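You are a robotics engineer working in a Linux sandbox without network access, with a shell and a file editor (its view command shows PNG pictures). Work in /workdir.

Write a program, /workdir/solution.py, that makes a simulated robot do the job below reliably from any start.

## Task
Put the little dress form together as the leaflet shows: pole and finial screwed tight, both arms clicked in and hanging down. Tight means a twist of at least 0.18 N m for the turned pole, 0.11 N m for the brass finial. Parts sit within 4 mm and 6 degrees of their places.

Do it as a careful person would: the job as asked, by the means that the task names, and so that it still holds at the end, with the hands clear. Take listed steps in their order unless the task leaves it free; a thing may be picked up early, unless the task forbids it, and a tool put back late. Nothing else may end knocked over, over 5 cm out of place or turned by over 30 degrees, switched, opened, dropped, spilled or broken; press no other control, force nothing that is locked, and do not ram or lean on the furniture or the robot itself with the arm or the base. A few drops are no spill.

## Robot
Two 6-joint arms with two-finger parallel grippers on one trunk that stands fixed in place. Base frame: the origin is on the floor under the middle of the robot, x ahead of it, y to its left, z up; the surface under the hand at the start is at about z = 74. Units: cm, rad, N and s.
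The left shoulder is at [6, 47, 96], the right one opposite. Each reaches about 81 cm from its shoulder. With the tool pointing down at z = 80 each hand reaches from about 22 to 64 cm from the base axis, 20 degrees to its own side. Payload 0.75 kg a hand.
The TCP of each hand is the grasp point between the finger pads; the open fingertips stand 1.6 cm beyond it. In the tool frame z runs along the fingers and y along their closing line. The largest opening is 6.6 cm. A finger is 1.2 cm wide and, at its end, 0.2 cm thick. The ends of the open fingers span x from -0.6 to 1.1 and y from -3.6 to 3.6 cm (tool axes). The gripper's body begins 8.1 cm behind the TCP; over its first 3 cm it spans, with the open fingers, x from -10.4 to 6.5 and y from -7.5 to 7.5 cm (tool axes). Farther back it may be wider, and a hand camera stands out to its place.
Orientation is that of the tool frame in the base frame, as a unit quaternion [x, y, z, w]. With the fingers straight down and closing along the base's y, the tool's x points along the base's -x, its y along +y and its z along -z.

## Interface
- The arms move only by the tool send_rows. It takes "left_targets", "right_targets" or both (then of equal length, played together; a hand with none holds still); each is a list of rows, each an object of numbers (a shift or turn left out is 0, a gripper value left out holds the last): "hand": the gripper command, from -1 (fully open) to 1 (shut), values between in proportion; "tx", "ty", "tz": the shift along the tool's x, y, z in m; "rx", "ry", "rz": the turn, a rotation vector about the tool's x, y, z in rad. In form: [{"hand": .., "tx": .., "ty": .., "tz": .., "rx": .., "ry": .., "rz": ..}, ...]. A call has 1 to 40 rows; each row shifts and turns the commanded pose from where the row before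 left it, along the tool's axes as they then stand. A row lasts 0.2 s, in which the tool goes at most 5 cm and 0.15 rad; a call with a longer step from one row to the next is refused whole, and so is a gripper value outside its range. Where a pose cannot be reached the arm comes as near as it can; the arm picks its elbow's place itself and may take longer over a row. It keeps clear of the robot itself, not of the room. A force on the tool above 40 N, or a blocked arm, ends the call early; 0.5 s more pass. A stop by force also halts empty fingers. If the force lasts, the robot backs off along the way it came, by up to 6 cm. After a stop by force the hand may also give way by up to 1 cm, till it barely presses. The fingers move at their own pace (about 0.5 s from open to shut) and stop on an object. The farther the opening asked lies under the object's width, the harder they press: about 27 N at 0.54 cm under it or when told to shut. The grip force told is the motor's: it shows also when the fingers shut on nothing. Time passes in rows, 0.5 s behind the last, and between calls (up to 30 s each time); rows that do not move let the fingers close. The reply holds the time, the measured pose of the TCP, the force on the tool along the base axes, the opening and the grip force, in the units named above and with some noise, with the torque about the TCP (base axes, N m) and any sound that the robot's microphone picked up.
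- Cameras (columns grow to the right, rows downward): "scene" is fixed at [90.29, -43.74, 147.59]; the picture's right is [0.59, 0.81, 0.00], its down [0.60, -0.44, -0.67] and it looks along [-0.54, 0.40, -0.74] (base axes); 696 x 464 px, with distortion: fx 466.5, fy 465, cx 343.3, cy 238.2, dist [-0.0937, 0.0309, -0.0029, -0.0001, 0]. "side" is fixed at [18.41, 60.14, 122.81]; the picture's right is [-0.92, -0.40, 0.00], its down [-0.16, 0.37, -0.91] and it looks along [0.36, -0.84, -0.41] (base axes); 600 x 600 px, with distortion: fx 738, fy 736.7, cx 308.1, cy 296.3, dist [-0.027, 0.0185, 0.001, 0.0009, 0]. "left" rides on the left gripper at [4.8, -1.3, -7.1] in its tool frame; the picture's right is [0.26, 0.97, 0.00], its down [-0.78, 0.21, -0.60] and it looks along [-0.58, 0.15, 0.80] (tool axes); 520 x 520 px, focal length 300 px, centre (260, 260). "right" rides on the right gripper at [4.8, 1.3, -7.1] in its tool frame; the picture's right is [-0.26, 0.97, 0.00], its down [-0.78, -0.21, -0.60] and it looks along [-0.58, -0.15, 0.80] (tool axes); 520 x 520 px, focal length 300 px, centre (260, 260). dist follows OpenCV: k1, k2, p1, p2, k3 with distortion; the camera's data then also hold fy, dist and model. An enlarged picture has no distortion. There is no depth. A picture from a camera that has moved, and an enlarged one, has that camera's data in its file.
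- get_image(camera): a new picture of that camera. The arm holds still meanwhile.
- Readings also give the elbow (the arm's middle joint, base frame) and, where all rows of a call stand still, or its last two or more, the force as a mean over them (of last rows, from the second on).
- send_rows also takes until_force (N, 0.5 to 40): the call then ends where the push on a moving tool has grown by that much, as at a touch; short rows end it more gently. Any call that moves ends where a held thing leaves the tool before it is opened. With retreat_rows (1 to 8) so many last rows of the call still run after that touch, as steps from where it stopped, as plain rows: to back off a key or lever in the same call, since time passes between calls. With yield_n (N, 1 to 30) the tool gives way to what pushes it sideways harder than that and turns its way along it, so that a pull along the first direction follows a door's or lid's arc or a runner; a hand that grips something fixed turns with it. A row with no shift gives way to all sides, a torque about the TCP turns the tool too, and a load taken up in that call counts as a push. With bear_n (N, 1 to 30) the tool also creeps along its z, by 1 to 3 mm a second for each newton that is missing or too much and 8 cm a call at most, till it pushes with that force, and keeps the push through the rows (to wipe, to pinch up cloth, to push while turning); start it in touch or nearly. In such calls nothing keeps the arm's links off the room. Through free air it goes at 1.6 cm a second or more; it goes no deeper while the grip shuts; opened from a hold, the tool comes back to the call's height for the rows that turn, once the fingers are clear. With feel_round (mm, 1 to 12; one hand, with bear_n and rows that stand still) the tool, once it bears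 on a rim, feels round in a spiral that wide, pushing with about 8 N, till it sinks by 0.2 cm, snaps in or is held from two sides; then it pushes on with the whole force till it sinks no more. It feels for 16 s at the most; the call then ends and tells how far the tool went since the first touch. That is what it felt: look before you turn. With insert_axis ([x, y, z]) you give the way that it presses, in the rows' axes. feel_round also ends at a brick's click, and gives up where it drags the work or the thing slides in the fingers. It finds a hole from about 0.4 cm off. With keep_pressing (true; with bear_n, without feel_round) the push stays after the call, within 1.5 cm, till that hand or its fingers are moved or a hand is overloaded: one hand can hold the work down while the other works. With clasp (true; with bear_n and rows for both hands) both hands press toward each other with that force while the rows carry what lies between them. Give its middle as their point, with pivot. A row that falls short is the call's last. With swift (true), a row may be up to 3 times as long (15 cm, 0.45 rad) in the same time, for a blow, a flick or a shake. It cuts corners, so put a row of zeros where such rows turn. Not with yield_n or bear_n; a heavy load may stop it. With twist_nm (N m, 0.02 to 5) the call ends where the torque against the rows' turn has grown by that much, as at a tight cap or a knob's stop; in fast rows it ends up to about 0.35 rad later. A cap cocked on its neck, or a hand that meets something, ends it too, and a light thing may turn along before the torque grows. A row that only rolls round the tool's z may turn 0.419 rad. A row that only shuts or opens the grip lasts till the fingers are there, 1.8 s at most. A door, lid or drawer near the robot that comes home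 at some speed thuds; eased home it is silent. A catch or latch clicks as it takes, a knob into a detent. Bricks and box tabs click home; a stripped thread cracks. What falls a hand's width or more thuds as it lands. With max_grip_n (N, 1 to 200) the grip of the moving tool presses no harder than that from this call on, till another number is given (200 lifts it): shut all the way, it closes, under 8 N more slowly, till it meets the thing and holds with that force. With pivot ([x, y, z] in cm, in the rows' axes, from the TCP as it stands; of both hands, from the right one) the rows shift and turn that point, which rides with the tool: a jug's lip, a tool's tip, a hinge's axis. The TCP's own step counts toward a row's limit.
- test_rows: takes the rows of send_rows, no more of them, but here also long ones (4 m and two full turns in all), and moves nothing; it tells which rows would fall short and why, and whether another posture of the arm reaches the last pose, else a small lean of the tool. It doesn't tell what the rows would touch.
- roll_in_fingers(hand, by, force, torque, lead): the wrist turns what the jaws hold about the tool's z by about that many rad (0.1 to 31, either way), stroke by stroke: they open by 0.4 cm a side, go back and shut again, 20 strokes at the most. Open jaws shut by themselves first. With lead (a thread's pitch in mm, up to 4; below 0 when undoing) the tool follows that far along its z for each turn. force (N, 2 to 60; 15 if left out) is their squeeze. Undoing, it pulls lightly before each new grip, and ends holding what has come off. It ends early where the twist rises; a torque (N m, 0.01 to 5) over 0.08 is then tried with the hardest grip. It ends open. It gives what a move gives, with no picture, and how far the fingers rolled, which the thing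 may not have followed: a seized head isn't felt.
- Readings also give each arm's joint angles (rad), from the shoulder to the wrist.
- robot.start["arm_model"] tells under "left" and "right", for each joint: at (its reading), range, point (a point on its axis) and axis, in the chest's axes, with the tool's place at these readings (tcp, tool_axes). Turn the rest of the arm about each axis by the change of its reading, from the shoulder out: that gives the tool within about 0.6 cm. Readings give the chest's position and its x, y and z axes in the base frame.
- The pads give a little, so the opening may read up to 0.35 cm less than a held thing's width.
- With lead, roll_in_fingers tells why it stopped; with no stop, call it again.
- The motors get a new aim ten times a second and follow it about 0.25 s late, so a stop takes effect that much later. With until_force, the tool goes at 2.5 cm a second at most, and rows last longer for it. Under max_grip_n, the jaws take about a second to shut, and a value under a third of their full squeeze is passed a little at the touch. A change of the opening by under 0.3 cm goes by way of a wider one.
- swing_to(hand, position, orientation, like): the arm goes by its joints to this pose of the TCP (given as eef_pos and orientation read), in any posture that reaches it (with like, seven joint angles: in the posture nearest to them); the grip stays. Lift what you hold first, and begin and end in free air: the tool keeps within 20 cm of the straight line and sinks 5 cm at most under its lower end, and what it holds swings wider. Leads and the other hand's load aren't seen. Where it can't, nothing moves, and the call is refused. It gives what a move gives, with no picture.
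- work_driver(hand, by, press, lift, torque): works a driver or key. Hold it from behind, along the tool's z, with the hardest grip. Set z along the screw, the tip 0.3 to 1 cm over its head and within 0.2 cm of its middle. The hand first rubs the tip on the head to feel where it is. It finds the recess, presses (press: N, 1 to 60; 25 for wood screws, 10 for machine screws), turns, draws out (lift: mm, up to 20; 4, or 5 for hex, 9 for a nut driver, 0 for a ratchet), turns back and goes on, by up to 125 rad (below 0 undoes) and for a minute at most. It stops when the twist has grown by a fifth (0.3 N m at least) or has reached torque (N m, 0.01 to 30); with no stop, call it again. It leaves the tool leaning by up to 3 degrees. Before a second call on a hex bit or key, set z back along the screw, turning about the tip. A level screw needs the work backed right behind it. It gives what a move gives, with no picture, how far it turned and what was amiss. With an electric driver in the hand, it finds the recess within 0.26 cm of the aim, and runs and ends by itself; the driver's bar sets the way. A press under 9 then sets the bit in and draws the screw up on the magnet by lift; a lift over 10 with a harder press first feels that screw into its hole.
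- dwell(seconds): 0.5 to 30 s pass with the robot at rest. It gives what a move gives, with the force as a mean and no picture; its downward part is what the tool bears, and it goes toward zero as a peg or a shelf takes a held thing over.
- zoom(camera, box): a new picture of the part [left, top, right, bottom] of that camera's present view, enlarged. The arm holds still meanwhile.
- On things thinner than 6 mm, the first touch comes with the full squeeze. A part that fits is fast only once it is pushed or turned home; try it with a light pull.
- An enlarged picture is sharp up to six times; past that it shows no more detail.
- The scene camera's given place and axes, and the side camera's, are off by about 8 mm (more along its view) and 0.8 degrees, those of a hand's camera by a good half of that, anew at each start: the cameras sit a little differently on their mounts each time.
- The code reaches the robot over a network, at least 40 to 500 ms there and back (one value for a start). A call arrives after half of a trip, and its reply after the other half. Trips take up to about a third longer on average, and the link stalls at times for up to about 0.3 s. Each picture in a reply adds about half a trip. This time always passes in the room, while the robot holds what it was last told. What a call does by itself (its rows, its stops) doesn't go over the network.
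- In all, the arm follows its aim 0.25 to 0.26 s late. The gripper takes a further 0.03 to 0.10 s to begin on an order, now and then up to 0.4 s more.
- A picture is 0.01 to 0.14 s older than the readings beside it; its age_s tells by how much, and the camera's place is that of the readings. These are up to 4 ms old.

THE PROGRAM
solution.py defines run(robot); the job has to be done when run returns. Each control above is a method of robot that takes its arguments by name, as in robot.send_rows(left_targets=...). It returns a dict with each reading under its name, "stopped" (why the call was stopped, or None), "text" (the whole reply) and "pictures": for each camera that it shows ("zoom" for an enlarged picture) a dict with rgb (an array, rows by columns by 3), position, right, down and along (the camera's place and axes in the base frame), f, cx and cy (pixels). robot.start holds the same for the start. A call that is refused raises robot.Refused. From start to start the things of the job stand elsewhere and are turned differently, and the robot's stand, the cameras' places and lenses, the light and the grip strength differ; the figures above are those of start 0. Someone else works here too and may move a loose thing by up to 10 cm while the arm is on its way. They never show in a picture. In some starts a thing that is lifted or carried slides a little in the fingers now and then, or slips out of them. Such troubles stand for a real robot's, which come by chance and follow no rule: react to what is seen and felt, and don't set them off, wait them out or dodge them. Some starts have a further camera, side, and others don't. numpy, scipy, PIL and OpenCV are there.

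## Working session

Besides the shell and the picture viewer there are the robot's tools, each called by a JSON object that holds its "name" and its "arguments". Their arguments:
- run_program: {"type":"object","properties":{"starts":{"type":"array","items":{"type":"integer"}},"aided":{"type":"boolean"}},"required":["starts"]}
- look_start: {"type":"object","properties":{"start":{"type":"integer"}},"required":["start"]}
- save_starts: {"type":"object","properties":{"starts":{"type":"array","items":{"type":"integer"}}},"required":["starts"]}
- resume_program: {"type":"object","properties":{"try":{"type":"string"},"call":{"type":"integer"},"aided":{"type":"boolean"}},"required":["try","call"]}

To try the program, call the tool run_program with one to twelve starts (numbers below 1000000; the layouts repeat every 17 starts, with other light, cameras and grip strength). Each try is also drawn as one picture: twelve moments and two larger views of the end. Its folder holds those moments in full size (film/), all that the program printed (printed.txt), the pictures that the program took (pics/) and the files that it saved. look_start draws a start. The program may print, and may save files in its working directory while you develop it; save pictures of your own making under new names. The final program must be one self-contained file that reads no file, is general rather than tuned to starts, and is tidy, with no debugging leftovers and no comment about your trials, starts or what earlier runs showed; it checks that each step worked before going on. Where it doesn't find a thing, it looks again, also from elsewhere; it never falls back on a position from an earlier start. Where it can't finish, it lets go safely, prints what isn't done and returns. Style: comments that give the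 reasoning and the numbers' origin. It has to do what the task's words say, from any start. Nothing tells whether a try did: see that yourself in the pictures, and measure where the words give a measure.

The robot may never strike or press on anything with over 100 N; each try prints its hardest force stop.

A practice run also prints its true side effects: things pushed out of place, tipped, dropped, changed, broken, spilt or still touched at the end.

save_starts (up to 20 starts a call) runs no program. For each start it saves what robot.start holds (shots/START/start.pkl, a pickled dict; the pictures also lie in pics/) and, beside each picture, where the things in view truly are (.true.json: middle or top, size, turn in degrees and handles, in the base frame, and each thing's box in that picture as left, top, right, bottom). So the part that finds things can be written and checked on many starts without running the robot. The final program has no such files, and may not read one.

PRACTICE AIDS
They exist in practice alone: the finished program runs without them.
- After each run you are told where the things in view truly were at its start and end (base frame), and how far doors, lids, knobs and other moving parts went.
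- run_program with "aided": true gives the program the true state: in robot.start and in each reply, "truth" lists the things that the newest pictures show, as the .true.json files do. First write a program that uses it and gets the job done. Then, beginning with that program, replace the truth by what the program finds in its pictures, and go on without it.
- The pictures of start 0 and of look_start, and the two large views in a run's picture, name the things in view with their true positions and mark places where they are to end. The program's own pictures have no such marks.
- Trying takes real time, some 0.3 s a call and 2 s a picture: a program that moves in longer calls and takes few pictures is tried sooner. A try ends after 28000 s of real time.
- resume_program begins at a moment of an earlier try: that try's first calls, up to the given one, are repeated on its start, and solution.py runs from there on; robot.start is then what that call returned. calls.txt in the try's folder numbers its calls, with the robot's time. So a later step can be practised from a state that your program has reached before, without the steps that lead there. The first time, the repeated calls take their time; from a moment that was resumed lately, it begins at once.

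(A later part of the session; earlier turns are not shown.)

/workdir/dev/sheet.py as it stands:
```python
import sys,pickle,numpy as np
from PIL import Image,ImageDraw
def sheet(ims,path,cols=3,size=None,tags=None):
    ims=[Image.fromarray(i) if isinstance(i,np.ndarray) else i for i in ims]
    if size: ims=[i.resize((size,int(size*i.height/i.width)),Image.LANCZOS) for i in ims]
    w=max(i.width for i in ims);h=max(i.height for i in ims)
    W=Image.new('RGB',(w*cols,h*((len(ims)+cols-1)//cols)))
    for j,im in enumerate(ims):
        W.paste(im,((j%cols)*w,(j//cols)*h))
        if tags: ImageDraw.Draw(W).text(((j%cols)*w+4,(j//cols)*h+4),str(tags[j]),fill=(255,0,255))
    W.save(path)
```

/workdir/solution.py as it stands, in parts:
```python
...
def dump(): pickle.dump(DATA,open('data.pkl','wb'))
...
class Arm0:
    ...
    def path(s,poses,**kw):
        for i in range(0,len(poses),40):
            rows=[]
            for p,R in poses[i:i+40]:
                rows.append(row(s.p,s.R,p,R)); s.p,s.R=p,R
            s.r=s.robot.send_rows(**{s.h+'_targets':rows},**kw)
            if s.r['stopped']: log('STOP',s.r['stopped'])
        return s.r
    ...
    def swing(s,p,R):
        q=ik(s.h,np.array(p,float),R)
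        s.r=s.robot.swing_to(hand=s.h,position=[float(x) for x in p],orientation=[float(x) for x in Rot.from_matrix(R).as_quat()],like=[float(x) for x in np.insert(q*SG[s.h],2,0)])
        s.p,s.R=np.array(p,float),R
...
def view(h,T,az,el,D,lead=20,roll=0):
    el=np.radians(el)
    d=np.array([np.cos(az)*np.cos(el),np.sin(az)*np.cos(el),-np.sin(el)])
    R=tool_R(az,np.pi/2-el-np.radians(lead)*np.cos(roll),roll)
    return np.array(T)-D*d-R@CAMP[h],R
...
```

View /tmp/m0.png

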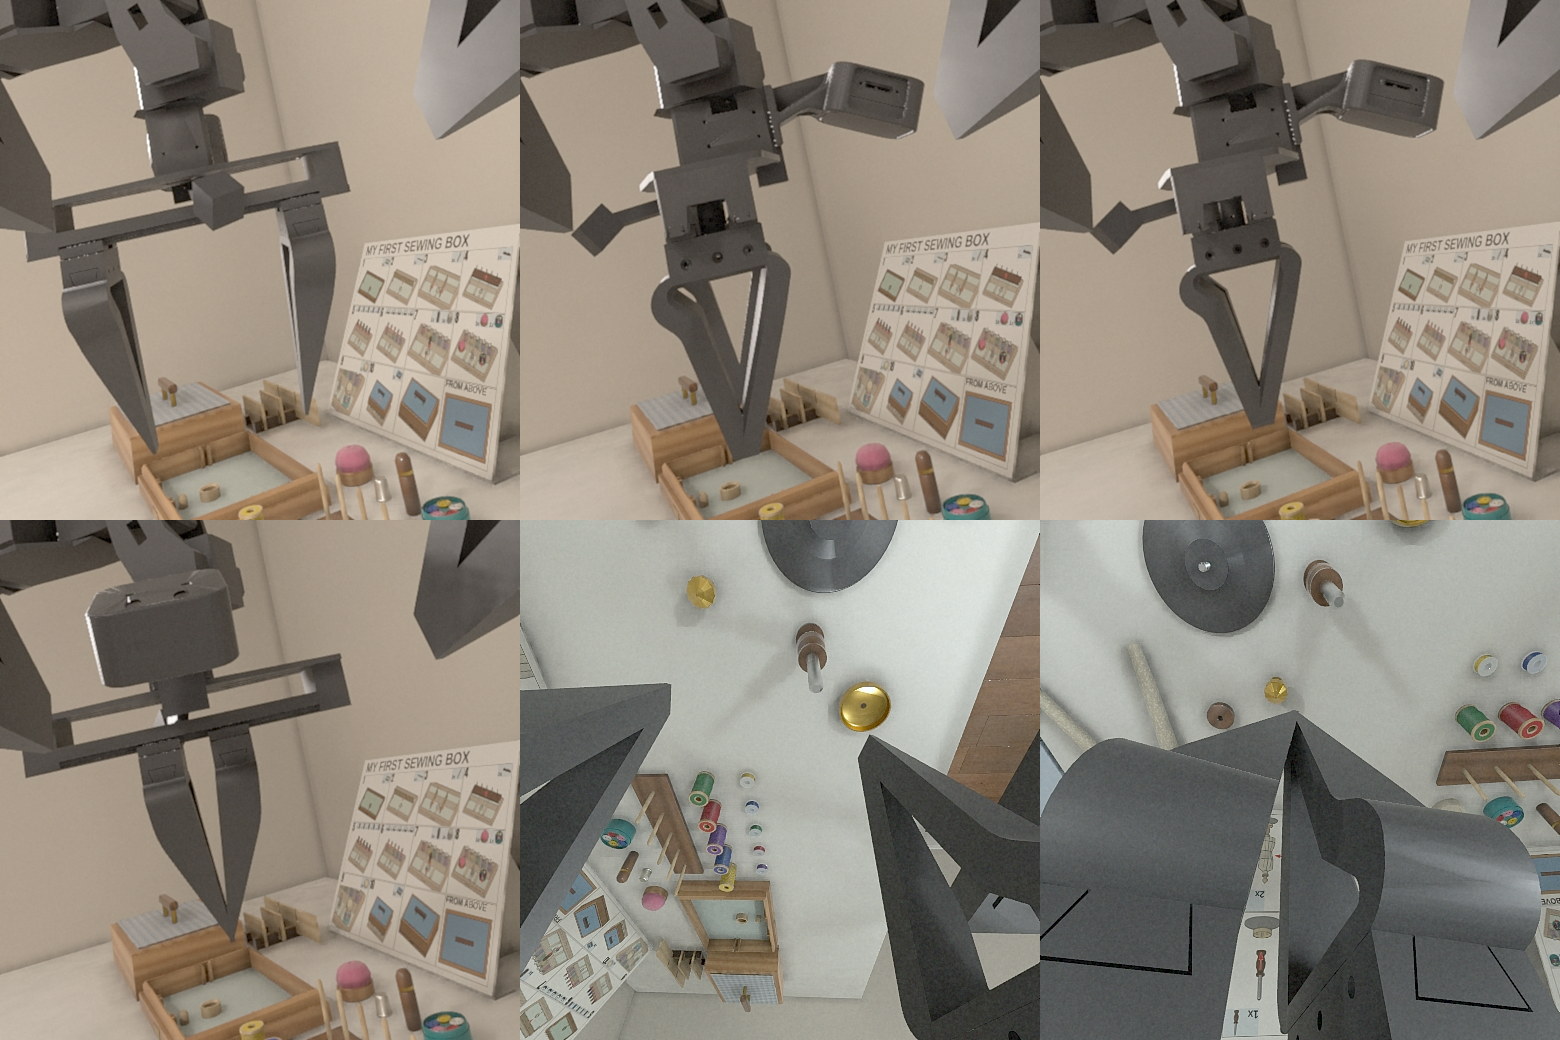

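```bash
cd /workdir
mkdir -p src; cat > src/10_geometry.py <<'EOF'
# ---------------------------------------------------------------------------------------------
# Geometry and kinematics. Poses are 4x4 matrices, lengths cm, angles rad.
# ---------------------------------------------------------------------------------------------
UP = np.array([0.0, 0.0, 1.0])
DEG = np.pi / 180
TABLE_Z = 74.0


def unit(v):
    v = np.asarray(v, float)
    return v / (np.linalg.norm(v, axis=-1, keepdims=True) + 1e-12)


def about(axis, angle):
    """Rotation matrices about coordinate axis 0, 1 or 2; angle may be an array."""
    angle = np.asarray(angle, float)
    i, j = (axis + 1) % 3, (axis + 2) % 3
    R = np.zeros(angle.shape + (3, 3))
    R[..., axis, axis] = 1
    R[..., i, i] = R[..., j, j] = np.cos(angle)
    R[..., j, i] = np.sin(angle)
    R[..., i, j] = -np.sin(angle)
    return R


def turn(vector):
    return cv2.Rodrigues(np.asarray(vector, float))[0]


def turn_of(R):
    return Rotation.from_matrix(R).as_rotvec()


def turn_between(a, b):
    """The smallest rotation that takes direction a to direction b."""
    axis = np.cross(a, b)
    return turn(unit(axis) * np.arctan2(np.linalg.norm(axis), np.dot(a, b)))


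def angle_between(a, b):
    return np.arctan2(np.linalg.norm(np.cross(a, b)), np.dot(a, b))


def heading(v):
    return np.arctan2(v[1], v[0])


def level(azimuth):
    return np.array([np.cos(azimuth), np.sin(azimuth), 0.0])


def frame(p=(0, 0, 0), R=np.eye(3)):
    T = np.zeros(np.shape(R)[:-2] + (4, 4))
    T[..., :3, :3], T[..., :3, 3], T[..., 3, 3] = R, p, 1
    return T


def inverse(T):
    return frame(-T[:3, 3] @ T[:3, :3], T[:3, :3].T)


def carry(T, points):
    """Points given in frame T, expressed in T's parent frame."""
    return np.asarray(points, float) @ T[:3, :3].T + T[:3, 3]


def shifted(T, shift):
    return frame(T[:3, 3] + shift, T[:3, :3])


def nudged(T, twist):
    """T shifted by twist[:3] and turned about its own origin by twist[3:], in parent axes."""
    return frame(T[:3, 3] + twist[:3], turn(twist[3:]) @ T[:3, :3])


def twist_between(A, B):
    return np.r_[B[:3, 3] - A[:3, 3], turn_of(B[:3, :3] @ A[:3, :3].T)]


def screws(axes, origin, point):
    """Twists (as columns) at `point` for unit shifts along, then turns about, three axes."""
    return np.block([[axes, np.cross(axes.T, point - origin).T], [np.zeros((3, 3)), axes]])


# Link lengths as robot.start["arm_model"] gives them. The upper arm is cranked (30 by 6 cm).
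UPPER_ARM, CRANK, FOREARM, HAND = 30.587, 0.1959, 30.004, 19.975
TOOL_AXES = np.array([[0, 0, 1.0], [0, 1, 0], [-1, 0, 0]])
SHOULDER = {"left": np.array([6, 47, 96.0]), "right": np.array([6, -47, 96.0])}
MIRROR = {"left": np.array([-1, 1, 1, -1, 1, -1.0]), "right": np.ones(6)}
JOINT_LOW = np.array([-3.054, -1.815, 0.035, -3.054, -1.832, -3.054])
JOINT_HIGH = np.array([3.054, 1.221, 3.106, 3.054, 2.199, 3.054])


def chain(shoulder, q):
    """Tool pose, elbow, wrist and the six joint axes; q may be a stack of postures."""
    q = np.moveaxis(np.asarray(q, float), -1, 0)
    waist = about(2, q[0])
    elbow = shoulder + (waist @ about(1, q[1] + CRANK))[..., 2] * UPPER_ARM
    forearm = waist @ about(1, q[1] + q[2] - np.pi / 2)
    wrist = elbow + forearm[..., 0] * FOREARM
    rolled = forearm @ about(0, q[3])
    R = rolled @ about(1, q[4]) @ about(0, q[5]) @ TOOL_AXES
    axes = [waist[..., 2], waist[..., 1], waist[..., 1], forearm[..., 0], rolled[..., 1], R[..., 2]]
    return frame(wrist + R[..., 2] * HAND, R), elbow, wrist, axes


def jacobian(shoulder, q, point=None):
    T, elbow, wrist, axes = chain(shoulder, q)
    point = T[:3, 3] if point is None else point
    origins = np.array([shoulder, shoulder, elbow, wrist, wrist, wrist])
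    return np.vstack([np.cross(axes, point - origins).T, np.transpose(axes)])


def solve_arm(shoulder, T):
    """Both elbow-up postures (wrist bent down, wrist bent up) for a tool pose, or none."""
    R = T[:3, :3]
    w = T[:3, 3] - R[:, 2] * HAND - shoulder
    d = np.linalg.norm(w)
    if not 5 < d < UPPER_ARM + FOREARM:
        return []
    q0 = heading(w)
    q1 = (np.arctan2(np.hypot(w[0], w[1]), w[2]) - CRANK
          - np.arccos((UPPER_ARM ** 2 + d * d - FOREARM ** 2) / (2 * UPPER_ARM * d)))
    q2 = np.pi + CRANK - np.arccos((UPPER_ARM ** 2 + FOREARM ** 2 - d * d) / (2 * UPPER_ARM * FOREARM))
    M = (about(2, q0) @ about(1, q1 + q2 - np.pi / 2)).T @ R @ TOOL_AXES.T
    bend = np.arccos(np.clip(M[0, 0], -1, 1))
    return [np.array([q0, q1, q2, np.arctan2(s * M[1, 0], -s * M[2, 0]), s * bend,
                      np.arctan2(s * M[0, 1], s * M[0, 2])]) for s in (1, -1)]


def tool_axes(azimuth, pitch=0.0, roll=0.0):
    """Fingers leaning from straight down toward `azimuth`; at roll 0 the camera trails below."""
    return about(2, azimuth) @ about(1, np.pi / 2 - pitch) @ about(0, roll) @ TOOL_AXES
EOF
cat > src/20_solids.py <<'EOF'
# ---------------------------------------------------------------------------------------------
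# Solids: what edges they show to a camera and what they hide
# ---------------------------------------------------------------------------------------------
OUTLINE, CREASE, TAPE = 0, 1, 2


def section_terms(phi):
    """Terms of a cross-section's radius. The last is the torso's bust, on the -y side."""
    off_front = np.abs((phi + 1.5 * np.pi) % (2 * np.pi) - np.pi)
    return np.stack([np.ones_like(phi), np.sin(phi), np.cos(2 * phi), np.sin(3 * phi),
                     np.cos(4 * phi), np.exp(-((off_front - 0.42) / 0.33) ** 2)], -1)


class Lathe:
    """A solid round its z axis. Profile rows run up the outside and down a bore:
    (height, kind of edge there, radius, further terms of an unround section)."""
    CELLS = 50  # per cm, in the table that tells inside from outside

    def __init__(self, colour, profile, pose=np.eye(4)):
        self.colour, self.pose = colour, pose
        rows = np.array([list(row) + [0] * (8 - len(row)) for row in profile], float)
        self.z, self.kind, self.radius = rows[:, 0], rows[:, 1], rows[:, 2:]
        self.round = not self.radius[:, 1:].any()
        self.floor = self.z.min() - 0.1
        corners = np.c_[self.radius[:, 0], self.z - self.floor] * self.CELLS
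        table = np.zeros(corners.max(0).astype(int)[::-1] + 8, np.uint8)
        corners[self.radius[:, 0] == 0, 0] = -5
        cv2.fillPoly(table, [np.round(corners * 16).astype(np.int32)], 1, shift=4)
        # Shrunk a little, so that a point on the surface does not hide itself.
        self.inside = cv2.erode(table, np.ones((5, 5), np.uint8))
        self.middle = UP * (self.z.min() + self.z.max()) / 2
        self.reach = np.hypot(np.abs(self.radius).sum(1), self.z - self.middle[2]).max()
        self.run = np.r_[0, np.cumsum(np.hypot(np.diff(self.z), np.diff(self.radius[:, 0])))]

    def surface(self, k, phi):
        """Point, tangent round the axis and tangent along the profile at row k (fractional)."""
        i = np.clip(k.astype(int), 0, len(self.z) - 2)
        rise, growth = np.diff(self.z)[i], np.diff(self.radius, axis=0)[i]
        terms = self.radius[i] + growth * (k - i)[:, None]
        if self.round:
            r, r_phi, r_k = terms[:, 0], 0 * k, growth[:, 0]
        else:
            basis = section_terms(phi)
            r, r_k = (terms * basis).sum(1), (growth * basis).sum(1)
            r_phi = ((terms * section_terms(phi + 1e-3)).sum(1) - r) / 1e-3
        c, s = np.cos(phi), np.sin(phi)
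        return (np.c_[r * c, r * s, self.z[i] + rise * (k - i)],
                np.c_[r_phi * c - r * s, r_phi * s + r * c, 0 * k], np.c_[r_k * c, r_k * s, rise])

    def facing(self, k, phi, eye):
        point, round_axis, along = self.surface(k, phi)
        return (unit(np.cross(round_axis, along)) * unit(eye - point)).sum(1)

    def edge_spots(self, eye, gap):
        """(k, phi, kind, runs along the profile) of edges seen from eye, about gap apart."""
        last = len(self.z) - 1
        rings = [i for i in range(last) if self.radius[i, 0] > 0]
        counts = [max(8, int(2 * np.pi * self.radius[i, 0] / gap)) for i in rings]
        k = np.repeat(rings, counts).astype(float)
        phi = np.concatenate([(np.arange(n) + i % 2 / 2) * 2 * np.pi / n for i, n in zip(rings, counts)])
        below, above = (self.facing((k + d) % last, phi, eye) for d in (-1e-3, 1e-3))
        kind = np.where(below * above < 0, OUTLINE, self.kind[k.astype(int)])
        shown = (below * above < 0) | ((kind > 0) & (np.minimum(below, above) > 0.25 * (kind == TAPE)))
        # Between the rings the outline lies where the surface turns away from the eye.
        steps = np.interp(np.arange(gap / 2, self.run[-1], gap), self.run, np.arange(last + 1))
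        around = np.linspace(0, 2 * np.pi, 37)
        f = self.facing(np.repeat(steps, 37), np.tile(around, len(steps)), eye).reshape(-1, 37)
        i, j = np.nonzero(f[:, :-1] * f[:, 1:] < 0)
        limb = around[j] + around[1] * f[i, j] / (f[i, j] - f[i, j + 1])
        return (np.r_[k[shown], steps[i]], np.r_[phi[shown], limb], np.r_[kind[shown], 0 * i],
                np.r_[np.zeros(shown.sum(), bool), np.ones(len(i), bool)])

    def edges(self, eye, gap):
        k, phi, kind, lengthwise = self.edge_spots(carry(inverse(self.pose), eye), gap)
        point, round_axis, along = self.surface(k, phi)
        tangent = unit(np.where(lengthwise[:, None], along, round_axis))
        return carry(self.pose, point), tangent @ self.pose[:3, :3].T, kind

    def skin(self, eye, count=60):
        """Points spread over the side that faces the eye."""
        fine = np.linspace(0, len(self.z) - 1, 200)
        area = np.cumsum(np.gradient(np.interp(fine, np.arange(len(self.z)), self.run))
                         * np.interp(fine, np.arange(len(self.z)), self.radius[:, 0]) + 1e-9)
        k = np.interp((np.arange(count) + 0.5) / count * area[-1], area, fine)
        phi = np.arange(count) * 2.39996  # the golden angle spreads them evenly
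        front = self.facing(k, phi, carry(inverse(self.pose), eye)) > 0.35
        return carry(self.pose, self.surface(k[front], phi[front])[0])

    def hides(self, points, eye):
        back = inverse(self.pose)
        points, eye = carry(back, points), carry(back, eye)
        ray = unit(eye - points)
        nearest = ((self.middle - points) * ray).sum(1)
        half = np.sqrt(np.maximum(self.reach ** 2 + nearest ** 2 - ((self.middle - points) ** 2).sum(1), 0))
        start = np.maximum(nearest - half, 0.03)
        end = np.minimum(nearest + half, np.linalg.norm(eye - points, axis=1))
        hit = end > start
        if hit.any():
            t = start[hit, None] + (end - start)[hit, None] * np.linspace(0, 1, 50) ** 1.5
            x, y, z = np.moveaxis(points[hit, None] + ray[hit, None] * t[..., None], -1, 0)
            r = np.hypot(x, y)
            if not self.round:
                terms = np.stack([np.interp(z, self.z[1:-1], c[1:-1]) for c in self.radius.T], -1)
                r *= terms[..., 0] / (terms * section_terms(np.arctan2(y, x))).sum(-1)
            rows, columns = self.inside.shape
            hit[hit] = self.inside[np.clip(np.rint((z - self.floor) * self.CELLS).astype(int), 0, rows - 1),
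                                   np.minimum(np.rint(r * self.CELLS).astype(int), columns - 1)].any(1)
        return hit


class Block:
    """A convex solid given by its corners."""

    def __init__(self, corners):
        self.corners = np.array(corners, float)
        self.planes = np.unique(ConvexHull(self.corners).equations.round(4), axis=0)

    def distance(self, points):
        """A lower bound of the distance from the solid; negative inside."""
        return (points @ self.planes[:, :3].T + self.planes[:, 3]).max(-1)

    def hides(self, points, eye, margin=0.08):
        a = points @ self.planes[:, :3].T + self.planes[:, 3] - margin
        b = self.planes[:, :3] @ eye + self.planes[:, 3] - margin
        crossing = a / np.where(a == b, 1, a - b)
        enter, leave = np.where(a > 0, crossing, 0).max(1), np.where(b > 0, crossing, 1).min(1)
        return (enter < leave) & ~((a > 0) & (b > 0)).any(1)


def box(x, y, z):
    return Block(list(itertools.product(x, y, z)))


def hidden(points, eye, screens):
    """Which points lie behind one of the screens, each a (pose, solids) pair."""
    out = np.zeros(len(points), bool)
    for pose, solids in screens:
        back = inverse(pose)
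        local, local_eye = carry(back, points), carry(back, eye)
        for solid in solids:
            if not out.all():
                out[~out] = solid.hides(local[~out], local_eye)
    return out
EOF
cat > src/30_picture.py <<'EOF'
# ---------------------------------------------------------------------------------------------
# Pictures: fitting a known shape to the edges in one picture
# ---------------------------------------------------------------------------------------------
def camera_pose(picture):
    u, _, vt = np.linalg.svd(np.c_[picture["right"], picture["down"], picture["along"]])
    return frame(picture["position"], u @ vt)


class View:
    """A picture without distortion and the best present guess at its camera's pose."""

    def __init__(self, picture):
        self.rgb = np.ascontiguousarray(picture["rgb"])
        self.pose = camera_pose(picture)
        self.focal = float(picture["f"])
        self.centre = np.array([picture["cx"], picture["cy"]]) - 0.5  # pixel centres count from 0
        if picture.get("dist") is not None:
            given, wanted = (np.array([[self.focal, 0, self.centre[0]], [0, fy, self.centre[1]], [0, 0, 1]])
                             for fy in (picture["fy"], self.focal))
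            self.rgb = cv2.undistort(self.rgb, given, np.array(picture["dist"], float), None, wanted)
        self.size = np.array(self.rgb.shape[1::-1])
        # The root evens out the grain between dark and bright areas.
        self.tone = np.sqrt(cv2.GaussianBlur(self.rgb.astype(np.float32), (0, 0), 0.7) + 4)
        self.slope = [cv2.Sobel(self.tone, cv2.CV_32F, i, 1 - i, scale=1 / 8) for i in (1, 0)]
        self.grain = max(float(np.median(np.linalg.norm(self.slope[0][::4, ::4], axis=2))), 0.04)

    @property
    def eye(self):
        return self.pose[:3, 3]

    def project(self, points):
        local = (np.asarray(points, float) - self.eye) @ self.pose[:3, :3]
        return local[..., :2] / np.maximum(local[..., 2:], 1e-3) * self.focal + self.centre

    def ray(self, pixel):
        return unit(self.pose[:3, :3] @ np.r_[(pixel - self.centre) / self.focal, 1])

    def on_plane(self, pixel, z):
        ray = self.ray(pixel)
        return self.eye + ray * (z - self.eye[2]) / min(ray[2], -1e-3)

    def shows(self, points, screens=()):
        pixel = self.project(points)
        seen = ((pixel > 3) & (pixel < self.size - 4)).all(1)
        seen[seen] = ~hidden(points[seen], self.eye, screens)
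        return seen

    def pixel_rates(self, points, origin):
        """How the points' pixels move with a twist about origin: shape (n, 2, 6)."""
        R = self.pose[:3, :3]
        local = (points - self.eye) @ R
        by_shift = (R.T[:2] - (local[:, :2] / local[:, 2:])[..., None] * R[:, 2]) \
            * (self.focal / local[:, 2])[:, None, None]
        return np.concatenate([by_shift, np.cross((points - origin)[:, None], by_shift)], 2)

    def edge_strength(self, pixel, normal, kind, reach, tape_px):
        """Strength of an edge (or of a dark line) in half-pixel steps along each normal."""
        steps = np.arange(-reach, reach + 0.1, 0.5)
        tangent = normal[:, ::-1] * [-1, 1]

        def sample(image, rows=slice(None), offset=0.0):
            line = pixel[rows, None] + normal[rows, None] * (steps + offset)[:, None]
            return sum(cv2.remap(image, (line + d * tangent[rows, None]).astype(np.float32), None,
                                 cv2.INTER_LINEAR, borderMode=cv2.BORDER_REPLICATE) for d in (-1.5, 0, 1.5)) / 3

        gx, gy = sample(self.slope[0]), sample(self.slope[1])
        across, along = (((gx * d[:, :1, None] + gy * d[:, 1:, None]) ** 2).sum(2) for d in (normal, tangent))
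        strength = np.sqrt(np.maximum(across - 3 * along, 0))
        tape = kind == TAPE
        if tape.any():
            one, middle, other = (sample(self.tone, tape, d).sum(2) for d in (-tape_px, 0, tape_px))
            strength[tape] = np.maximum(np.minimum(one, other) - middle, 0) / 4
        return steps, strength


class Edges:
    """The edges that a shape at `pose` would show in a view."""

    def __init__(self, view, solids, pose, screens, spacing=5):
        distance = np.linalg.norm(pose[:3, 3] - view.eye)
        self.px_per_cm = view.focal / distance
        eye = carry(inverse(pose), view.eye)
        gap = max(spacing / self.px_per_cm, 0.08)
        points, tangent, kind = map(np.concatenate, zip(*(solid.edges(eye, gap) for solid in solids)))
        own = ~hidden(points, eye, [(np.eye(4), solids)])
        seen = own.copy()
        seen[own] = view.shows(carry(pose, points[own]), screens)
        self.share = seen.sum() / max(own.sum(), 1)
        self.points, self.tangent, self.kind = points[seen], tangent[seen], kind[seen]

    def pixels(self, view, pose):
        pixel = view.project(carry(pose, self.points))
        tangent = unit(view.project(carry(pose, self.points + 0.01 * self.tangent)) - pixel)
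        return pixel, tangent[:, ::-1] * [1, -1]

    def peaks(self, view, pose, reach):
        """Pixels, normals, and for each the offsets and weights of the edges found nearby."""
        pixel, normal = self.pixels(view, pose)
        steps, s = view.edge_strength(pixel, normal, self.kind, reach, max(2.0, 0.12 * self.px_per_cm))
        a, b, c = s[:, :-2], s[:, 1:-1], s[:, 2:]
        peak = (b > a) & (b >= c)
        offset = steps[1:-1] + peak * 0.25 * (a - c) / np.minimum(a - 2 * b + c, -1e-6)
        # Clear of the grain counts most; among clear edges the stronger one is preferred.
        weight = peak * b ** 4 / (b ** 4 + (2.2 * view.grain) ** 4) * (0.5 + 0.5 * b / (b + 0.5))
        return pixel, normal, offset, weight


def nearest_edge(offset, weight, now, width):
    """Soft choice among the edges near each point: their mean offset and the trust in it."""
    pull = weight * np.exp(-0.5 * ((offset - now[:, None]) / width) ** 2)
    total = pull.sum(1)
    return (pull * offset).sum(1) / (total + 1e-9), total / (total + 0.15)


def best_shift(view, pixel, normal, kind, spread):
    """The shift in the picture, within the 2x2 covariance `spread`, that lays most edges."""
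    reach = min(3.2 * np.sqrt(np.linalg.eigvalsh(spread)[-1]), 200)
    scale = min(1.0, 30 / reach)
    n = int(reach * scale) + 1
    low, high = np.floor(pixel.min(0) - reach - 4).astype(int), np.ceil(pixel.max(0) + reach + 4).astype(int)
    low, high = np.maximum(low, 0), np.minimum(high, view.size)
    gx, gy = (g[low[1]:high[1], low[0]:high[0]] for g in view.slope)
    xx, xy, yy = (gx * gx).sum(2), (gx * gy).sum(2), (gy * gy).sum(2)
    direction = np.rint(np.arctan2(normal[:, 1], normal[:, 0]) / np.pi * 8).astype(int) % 8
    cells = np.rint((pixel - low + 0.5) * scale - 0.5).astype(int) + 2
    votes = np.zeros((2 * n + 1, 2 * n + 1))
    for d in np.unique(direction):
        c, s = np.cos(d * np.pi / 8), np.sin(d * np.pi / 8)
        across = c * c * xx + 2 * c * s * xy + s * s * yy
        power = np.maximum(across - 3 * (xx + yy - across), 0)
        support = cv2.dilate((power / (power + (4 * view.grain) ** 2)).astype(np.float32), np.ones((3, 3)))
        support = cv2.resize(support, None, fx=scale, fy=scale, interpolation=cv2.INTER_AREA)
        support = np.pad(cv2.GaussianBlur(support, (0, 0), 0.8), n + 2)
        for x, y in cells[direction == d]:
            votes += support[y:y + 2 * n + 1, x:x + 2 * n + 1]
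    shifts = np.stack(np.meshgrid(np.arange(-n, n + 1), np.arange(-n, n + 1)), -1) / scale
    unlikely = ((shifts @ np.linalg.inv(spread + np.eye(2))) * shifts).sum(-1)
    return shifts.reshape(-1, 2)[np.argmax(votes / len(kind) - 0.006 * unlikely)], 1 / scale


class Fit:
    """A shape fitted to a view, starting from a guess whose twist has covariance `prior`."""
    PIXEL_SD = 1.0  # neighbouring edge points share their errors, so each counts for little

    def __init__(self, view, solids, guess, prior, screens):
        self.pose, self.support, self.share, self.count = guess, 0.0, 0.0, 0
        edges = Edges(view, solids, guess, screens)
        self.share = edges.share
        if len(edges.points) < 10:
            return
        stiffness = np.linalg.inv(prior + 1e-10 * np.eye(6))
        rates = view.pixel_rates(carry(guess, edges.points), guess[:3, 3])
        mean = rates.mean(0)
        spread = mean @ prior @ mean.T
        width = np.sqrt(np.einsum("nij,jk,nik->", rates, prior, rates) / len(rates))
        if width > 3:
            shift, cell = best_shift(view, *edges.pixels(view, guess), edges.kind, spread)
            gain = prior @ mean.T @ np.linalg.inv(spread + 0.25 * np.eye(2))
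            self.pose = nudged(guess, gain @ shift)
            left = prior - gain @ mean @ prior
            width = max(1.5 * cell, np.sqrt(np.einsum("nij,jk,nik->", rates, left, rates) / len(rates)))
        widths = np.geomspace(np.clip(width, 1.5, 9), 0.8, 4 if width < 3 else 7)
        for step, width in enumerate(widths):
            if step in (0, 3) and np.abs(self.pose - guess).max() > 0.03:
                edges = Edges(view, solids, self.pose, screens)
                if len(edges.points) < 10:
                    return
            pixel, normal, offset, weight = edges.peaks(view, self.pose, np.ceil(2.5 * width + 1))
            rates = view.pixel_rates(carry(self.pose, edges.points), self.pose[:3, 3])
            J = np.einsum("ni,nij->nj", normal, rates)
            so_far, move = twist_between(guess, self.pose), np.zeros(6)
            for _ in range(3):
                target, trust = nearest_edge(offset, weight, J @ move, width)
                weighted = J.T * trust / max(width, self.PIXEL_SD) ** 2
                self.information = weighted @ J
                self.evidence = weighted @ (target + J @ so_far)
                move = np.linalg.solve(self.information + stiffness, self.evidence) - so_far
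            self.pose = nudged(self.pose, move)
        self.twist = so_far + move
        self.surprise = self.twist @ stiffness @ self.twist
        self.edges, self.share, self.count = edges, edges.share, len(trust)
        self.support = float(nearest_edge(offset, weight, J @ move, 0.9)[1].mean() / 0.85)
EOF
cat > src/00_head.py <<'EOF'
"""Put the little dress form together, in the leaflet's order."""
import itertools

import cv2
import numpy as np
from scipy.spatial import ConvexHull
from scipy.spatial.transform import Rotation
EOF
cat > src/25_shapes.py <<'EOF'
# The parts, measured from enlarged pictures. Each has its origin in the middle of its underside,
# but for the padded arm: its origin is where the peg leaves the washer, the peg runs along x.
FOOT = [Lathe("iron", [(0, 0, 0), (0, 0, 5.484), (0.402, 0, 5.476), (0.512, 0, 5.405), (1.27, 0, 2.697),
                       (1.851, 0, 1.715), (2.2, 1, 1.7), (2.2, 0, 0)]),
        Lathe("steel", [(2.2, 0, 0), (2.2, 1, 0.29), (3.864, 0, 0.29), (4, 0, 0.19), (4, 0, 0)])]
DISH = [Lathe("brass", [(0, 0, 0.39), (0, 0, 2.362), (0.308, 0, 2.781), (1.42, 1, 2.784), (1.42, 1, 2.634),
                        (0.632, 1, 2.536), (0.424, 1, 0.339), (0, 0, 0.39)])]
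POLE = [Lathe("wood", [(0, 0, 0), (0, 0, 1.368), (0.6, 0, 1.38), (1.12, 0, 0.9), (1.618, 0, 0.891),
                       (2.889, 0, 1.304), (3.593, 0, 1.283), (4.238, 0, 1.235), (5.212, 0, 0.906),
                       (5.86, 0, 0.79), (6.15, 0, 1.17), (6.45, 1, 1.19), (6.5, 0, 0)]),
        Lathe("steel", [(6.5, 0, 0), (6.5, 1, 0.5), (12.178, 0, 0.495), (12.6, 0, 0.294), (12.6, 0, 0)])]
COLLAR = [Lathe("brass", [(0, 0, 0.55), (0, 0, 1.354), (0.14, 0, 1.51), (1.221, 1, 1.504), (1.375, 1, 1.356),
                          (1.38, 1, 0.62), (1.271, 1, 0.54), (0, 0, 0.55)])]
CAP = [Lathe("wood", [(0, 0, 0.3), (0, 0, 1.374), (0.136, 0, 1.527), (0.854, 0, 1.532), (0.998, 0, 1.163),
                      (1.004, 1, 0.279), (0, 0, 0.3)])]
FINIAL = [Lathe("brass", [(0, 0, 0), (0, 0, 0.831), (0.237, 0, 0.848), (0.633, 0, 0.601), (0.993, 0, 0.638),
                          (1.42, 0, 1.136), (2.337, 0, 1.206), (3.063, 0, 0.515), (3.584, 0, 0.102), (3.6, 0, 0)])]
TORSO = [Lathe("linen", [(0, 0, 0), (0, 0, 2.9, 0, 0.35), (1.2, 0, 3.3, 0, 0.35), (2.8, 2, 3.5, 0, 0.35), (4.5, 0, 3.3, 0, 0.35), (6.5, 0, 2.75, 0, 0.3),
    (8.4, 2, 2.4, 0, 0.3), (10.2, 0, 2.6, 0, 0.3), (11.5, 0, 2.85, 0, 0.35, 0, 0, 0.3), (12.8, 2, 3.1, 0, 0.4, 0, 0, 0.9), (14.2, 0, 3.0, 0, 0.55, 0, 0, 0.4),
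    (15.6, 0, 2.85, 0, 0.75), (16.8, 0, 2.6, 0, 0.8), (17.6, 0, 2.0, 0, 0.45), (18.5, 2, 1.5, 0, 0.01), (19.9, 1, 1.4, 0, 0.01), (19.9, 0, 0)]),
    Lathe("brass", [(19.9, 0, 0), (19.9, 1, 0.25), (21.8, 0, 0.25), (21.9, 0, 0.17), (21.9, 0, 0)])] + [
    Lathe("wood", [(3.0, 0, 0.3), (3.0, 0, 1.1), (4.5, 1, 1.1), (4.6, 0, 1.0), (4.6, 1, 0.35), (3.0, 0, 0.3)], frame((0, 0, 15.7), about(1, s * np.pi / 2))) for s in (1, -1)]
ARM = [Lathe("linen", [(-14.4, 0, 0), (-14.35, 0, 0.3), (-14.1, 0, 0.55), (-13.7, 0, 0.65), (-7, 0, 0.85), (0, 0, 1.0), (0.45, 0, 0.92), (0.8, 0, 0.62), (1.0, 0, 0.25), (1.02, 0, 0)], frame((-1.3, 0, 0), about(1, 0.05))),
       Lathe("wood", [(-0.5, 0, 0), (-0.5, 0, 0.9), (0, 1, 0.9), (0, 0, 0)], frame((0, 0, 0), about(1, np.pi / 2))),
       Lathe("brass", [(0, 0, 0), (0, 1, 0.28), (0.7, 0, 0.28), (0.95, 0, 0.15), (0.95, 0, 0)], frame((0, 0, 0), about(1, np.pi / 2)))]
EOF
cat > src/40_belief.py <<'EOF'
# ---------------------------------------------------------------------------------------------
# Belief: one Kalman filter over the arms' errors, the cameras' mounts and the parts' poses
# ---------------------------------------------------------------------------------------------
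class Belief:
    """Holds the joint covariance. Each node keeps its own estimate and takes corrections."""

    def __init__(self):
        self.covariance, self.nodes = np.zeros((0, 0)), []

    def add(self, node, sd):
        node.belief, node.slot = self, len(self.covariance) + np.arange(len(sd))
        self.covariance = np.pad(self.covariance, (0, len(sd)))
        self.nodes.append(node)
        self.forget(node.slot, sd)

    def forget(self, slot, sd):
        self.covariance[slot], self.covariance[:, slot] = 0, 0
        self.loosen(slot, sd)

    def loosen(self, slot, sd):
        self.covariance[slot, slot] += np.square(sd)

    def blank(self):
        return np.zeros((6, len(self.covariance)))

    def spread(self, H):
        return H @ self.covariance @ H.T

    def update(self, H, information, evidence):
        """Take in a measurement of H @ state, given in information form (may be singular)."""
        PH = self.covariance @ H.T
        gain = PH @ np.linalg.inv(np.eye(len(H)) + information @ H @ PH)
        self.covariance -= gain @ information @ PH.T
        self.covariance = (self.covariance + self.covariance.T) / 2
        change = gain @ evidence
        for node in self.nodes:
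            node.correct(change[node.slot])


class Linkage:
    """Where an arm's tool truly is. The readings are off by joint offsets (the task's 2 to 6
    degrees) and by the place of the arm's base; a small wandering error covers the rest."""
    SD = np.r_[0.03, 0.02, 0.02, 0.05, 0.04, 0.04, [0.5] * 3, 0.007, 0.007, 1e-4]
    WANDER_SD = np.r_[[0.07] * 3, [0.003] * 3]

    def __init__(self, belief, side):
        self.shoulder, self.joints = SHOULDER[side], np.zeros(6)
        self.errors = np.zeros(18)  # joint offsets, twist of the base, wandering twist of the tool
        belief.add(self, np.r_[self.SD, self.WANDER_SD])

    def correct(self, change):
        self.errors += change

    def base(self):
        return nudged(frame(self.shoulder), self.errors[6:12]) @ frame(-self.shoulder)

    def tool(self, q):
        T = self.base() @ chain(self.shoulder, q + self.errors[:6])[0]
        return frame(T[..., :3, 3] + self.errors[12:15], turn(self.errors[15:]) @ T[..., :3, :3])

    def postures(self, T):
        """The joint readings at which the tool truly is at T."""
        T = inverse(self.base()) @ nudged(T, -self.errors[12:])
        return [q - self.errors[:6] for q in solve_arm(self.shoulder, T)]

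    @property
    def pose(self):
        return self.tool(self.joints)

    def sensitivity(self, point):
        H = self.belief.blank()
        H[:, self.slot] = np.hstack([jacobian(self.shoulder, self.joints + self.errors[:6], point),
                                     screws(np.eye(3), self.shoulder, point),
                                     screws(np.eye(3), self.pose[:3, 3], point)])
        return H

    def moved_to(self, q):
        """The wandering error fades with the way that the joints have gone."""
        keep = np.exp(-np.abs(q - self.joints).sum() / 0.8)
        self.joints, slot = q, self.slot[12:]
        self.errors[12:] *= keep
        self.belief.covariance[slot] *= keep
        self.belief.covariance[:, slot] *= keep
        self.belief.loosen(slot, self.WANDER_SD * np.sqrt(1 - keep ** 2))


class Body:
    """A camera or a part. It rides on a parent (an arm or a part), or stands in the room."""

    def __init__(self, belief, parent, local, sd):
        self.parent, self.local = parent, local
        belief.add(self, sd)

    def correct(self, change):
        self.local = nudged(self.local, change)

    @property
    def pose(self):
        return self.local if self.parent is None else self.parent.pose @ self.local

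    def sensitivity(self, point):
        H = self.belief.blank() if self.parent is None else self.parent.sensitivity(point)
        axes = np.eye(3) if self.parent is None else self.parent.pose[:3, :3]
        H[:, self.slot] = screws(axes, self.pose[:3, 3], point)
        return H

    def put(self, parent, pose, sd):
        """Start afresh at this pose in the room, from now on riding on parent."""
        self.parent, self.local = parent, pose if parent is None else inverse(parent.pose) @ pose
        self.belief.forget(self.slot, sd)
EOF
cat > dev/build.py <<'EOF'
import glob,sys
def source(extra=()):
    return '\n\n\n'.join(open(f).read().strip('\n') for f in sorted(glob.glob('/workdir/src/*.py'))+list(extra))+'\n'
if __name__=='__main__':
    open('/workdir/solution.py','w').write(source(sys.argv[1:]))
EOF
cat > dev/lib.py <<'EOF'
import sys,pickle,time,glob,json
sys.path.insert(0,'/workdir/dev')
from sheet import sheet
for _f in sorted(glob.glob('/workdir/src/*.py')): exec(compile(open(_f).read(),_f,'exec'))
np.set_printoptions(precision=3,suppress=True,linewidth=200)
def draw(v,items,scale=1,screens=()):
    im=cv2.resize(v.rgb,None,fx=scale,fy=scale,interpolation=cv2.INTER_CUBIC)
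    for k,(pose,solids) in enumerate(items):
        e=Edges(v,solids,pose,[o for j,o in enumerate(items) if j!=k]+list(screens))
        for u,kind in zip(e.pixels(v,pose)[0],e.kind):
            x,y=np.round((u+0.5)*scale-0.5).astype(int); c=[(0,255,0),(0,255,255),(255,0,255)][int(kind)]
            im[y:y+min(scale,2),x:x+min(scale,2)]=c
    return im
EOF
cat > dev/t_ekf.py <<'EOF'
from lib import *
D=[]
for r in ('005','006','004'):
    d=[d for d in pickle.load(open(glob.glob(f'/workdir/runs/{r}_*/data.pkl')[0],'rb')) if d['kind']=='pic']
    D+=[x for i,x in enumerate(d) if x['tag'] not in('grip','own') and not(r=='004' and 10<=i<=25)]
T={t['name']:t for t in D[-1]['truth']};T.update({t['name']:t for t in D[-20]['truth']});T.update({t['name']:t for t in D[20]['truth']})
def readq(r,h):
    q=np.array(r[h+'_joint angles'])[[0,1,3,4,5,6]]*MIRROR[h]
    Tr=frame(r[h+'_eef_pos'],Rotation.from_quat(r[h+'_orientation']).as_matrix())
    J=jacobian(SHOULDER[h],q)/np.array([.015]*3+[.0007]*3)[:,None];e=twist_between(chain(SHOULDER[h],q)[0],Tr)/np.array([.015]*3+[.0007]*3)
    return q+np.linalg.solve(J.T@J+np.eye(6)/.0007**2,J.T@e),Tr
B=Belief();arm={h:Linkage(B,h) for h in SHOULDER};cam={}
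for h in arm:
    d=[d for d in D if d['cam']==h][0];cam[h]=Body(B,arm[h],inverse(readq(d['r'],h)[1])@camera_pose(d['pic']),[.35]*3+[.007]*3)
SH={'iron foot':FOOT,'turned pole':POLE,'pin dish':DISH,'brass collar':COLLAR,'neck cap':CAP,'brass finial':FINIAL}
P={n:Body(B,None,frame(np.r_[T[n]['centre'][:2],74]),[.03,.03,.003,.001,.001,.001]) for n in SH}
tor=(frame([34.8,-9.3,74]),TORSO)
def run(show):
  for d in D:
    h=d['cam'];arm[h].moved_to(readq(d['r'],h)[0]);v=View(d['pic']);out=[]
    for n,p in P.items():
        v.pose=cam[h].pose;o=p.pose[:3,3];H=p.sensitivity(o)-cam[h].sensitivity(o)
        f=Fit(v,SH[n],p.pose,B.spread(H),[(x.pose,SH[m]) for m,x in P.items() if m!=n]+[tor])
        if f.count:
            out.append('%s %.2f/%.0f'%(n[-4:],f.support,f.surprise))
            if f.support>0.7 and f.share>0.5 and f.surprise<40:
                Q=np.diag([.02]*3+[.004]*3)**2+np.outer(*[np.r_[(o-v.eye)*0.004,0,0,0]]*2);M=np.linalg.inv(np.eye(6)+f.information@Q)
                B.update(H,M@f.information,M@f.evidence)
    d['pose']=cam[h].pose
    if show: print(h[0],d['tag'],'%.2f'%v.grain,' '.join(out))
t=time.time();run(0);print(time.time()-t,len(D))
for h in arm: B.forget(arm[h].slot[:12],arm[h].SD/5);B.forget(cam[h].slot,[.1]*3+[.003]*3)
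run(len(sys.argv)>1)
for h in arm: print(arm[h].errors[:12],np.sqrt(np.diag(B.covariance))[arm[h].slot[:12]],cam[h].local[:3,3])
pickle.dump(D,open('/tmp/D.pkl','wb'))
EOF
cd dev; time python3 t_ekf.py 1 | awk 'NR%4==1 || NR>113'
```

```text
3.0113778114318848 112
l collarz 0.05 llar 0.92/2
l finialz 0.06  cap 0.90/3 nial 0.76/7
l capz 0.05  cap 0.96/15
l cal 0.08 foot 1.01/3 pole 0.93/5 dish 0.92/1  cap 1.00/0 nial 0.98/0
l cal 0.07 foot 0.99/0 pole 1.00/0  cap 1.00/0 nial 0.95/0
l cal 0.08 foot 0.98/1 llar 0.79/0  cap 1.00/0 nial 0.97/0
l cal 0.07 foot 0.97/0 pole 0.94/0 llar 0.95/0  cap 1.00/0 nial 0.96/0
l cal 0.07 foot 1.00/0 pole 0.99/0  cap 1.01/0 nial 0.95/0
l cal 0.08 foot 1.01/0 pole 0.93/0 dish 0.93/0  cap 1.00/0 nial 0.97/0
r cal 0.05 foot 0.96/0 pole 0.60/0 dish 0.88/0  cap 0.96/0 nial 0.90/0
r cal 0.05 foot 0.89/0 pole 0.88/1 dish 0.91/0 llar 0.91/1 nial 0.95/0
r torsoz 0.05 foot 0.96/0 dish 0.89/1 llar 0.94/0  cap 0.97/1 nial 0.88/1
r torsoz 0.05 foot 0.90/11 pole 0.88/3 dish 0.83/0
r torsoz 0.05 foot 0.94/0 pole 0.71/0 llar 0.86/0 nial 0.89/0
r torsoz 0.05 foot 0.99/0 dish 0.88/2 nial 0.91/0
r torsoz 0.05 foot 0.87/9 pole 0.93/3 dish 0.88/7
r armz 0.04 foot 0.09/0 pole 0.20/0  cap 0.99/5 nial 0.95/0
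r armz 0.04 
r cal 0.04  cap 1.00/0 nial 0.92/1
r cal 0.04  cap 0.94/0
l torsoz 0.07 
l torsoz 0.07 
l torsoz 0.07 
l dishz 0.06 dish 0.98/9
l polez 0.07 foot 0.95/25 pole 0.89/11
r torsoz 0.04 foot 0.88/2 llar 0.83/0  cap 0.99/1 nial 0.99/0
r armz 0.04  cap 0.31/0
r armz 0.04 
[-0.022  0.01  -0.008  0.061 -0.019  0.017 -0.487 -0.112  0.04   0.005 -0.005 -0.   ] [0.001 0.002 0.001 0.001 0.001 0.003 0.053 0.057 0.052 0.001 0.001 0.   ] [ 4.792 -0.883 -7.457]
[ 0.005 -0.004  0.004 -0.011 -0.013 -0.049  0.073 -0.175 -0.206  0.004  0.004  0.   ] [0.001 0.002 0.001 0.001 0.001 0.003 0.065 0.058 0.061 0.001 0.001 0.   ] [ 5.156  1.142 -7.915]
real	0m6.545s
user	0m6.335s
sys	0m0.385s
```

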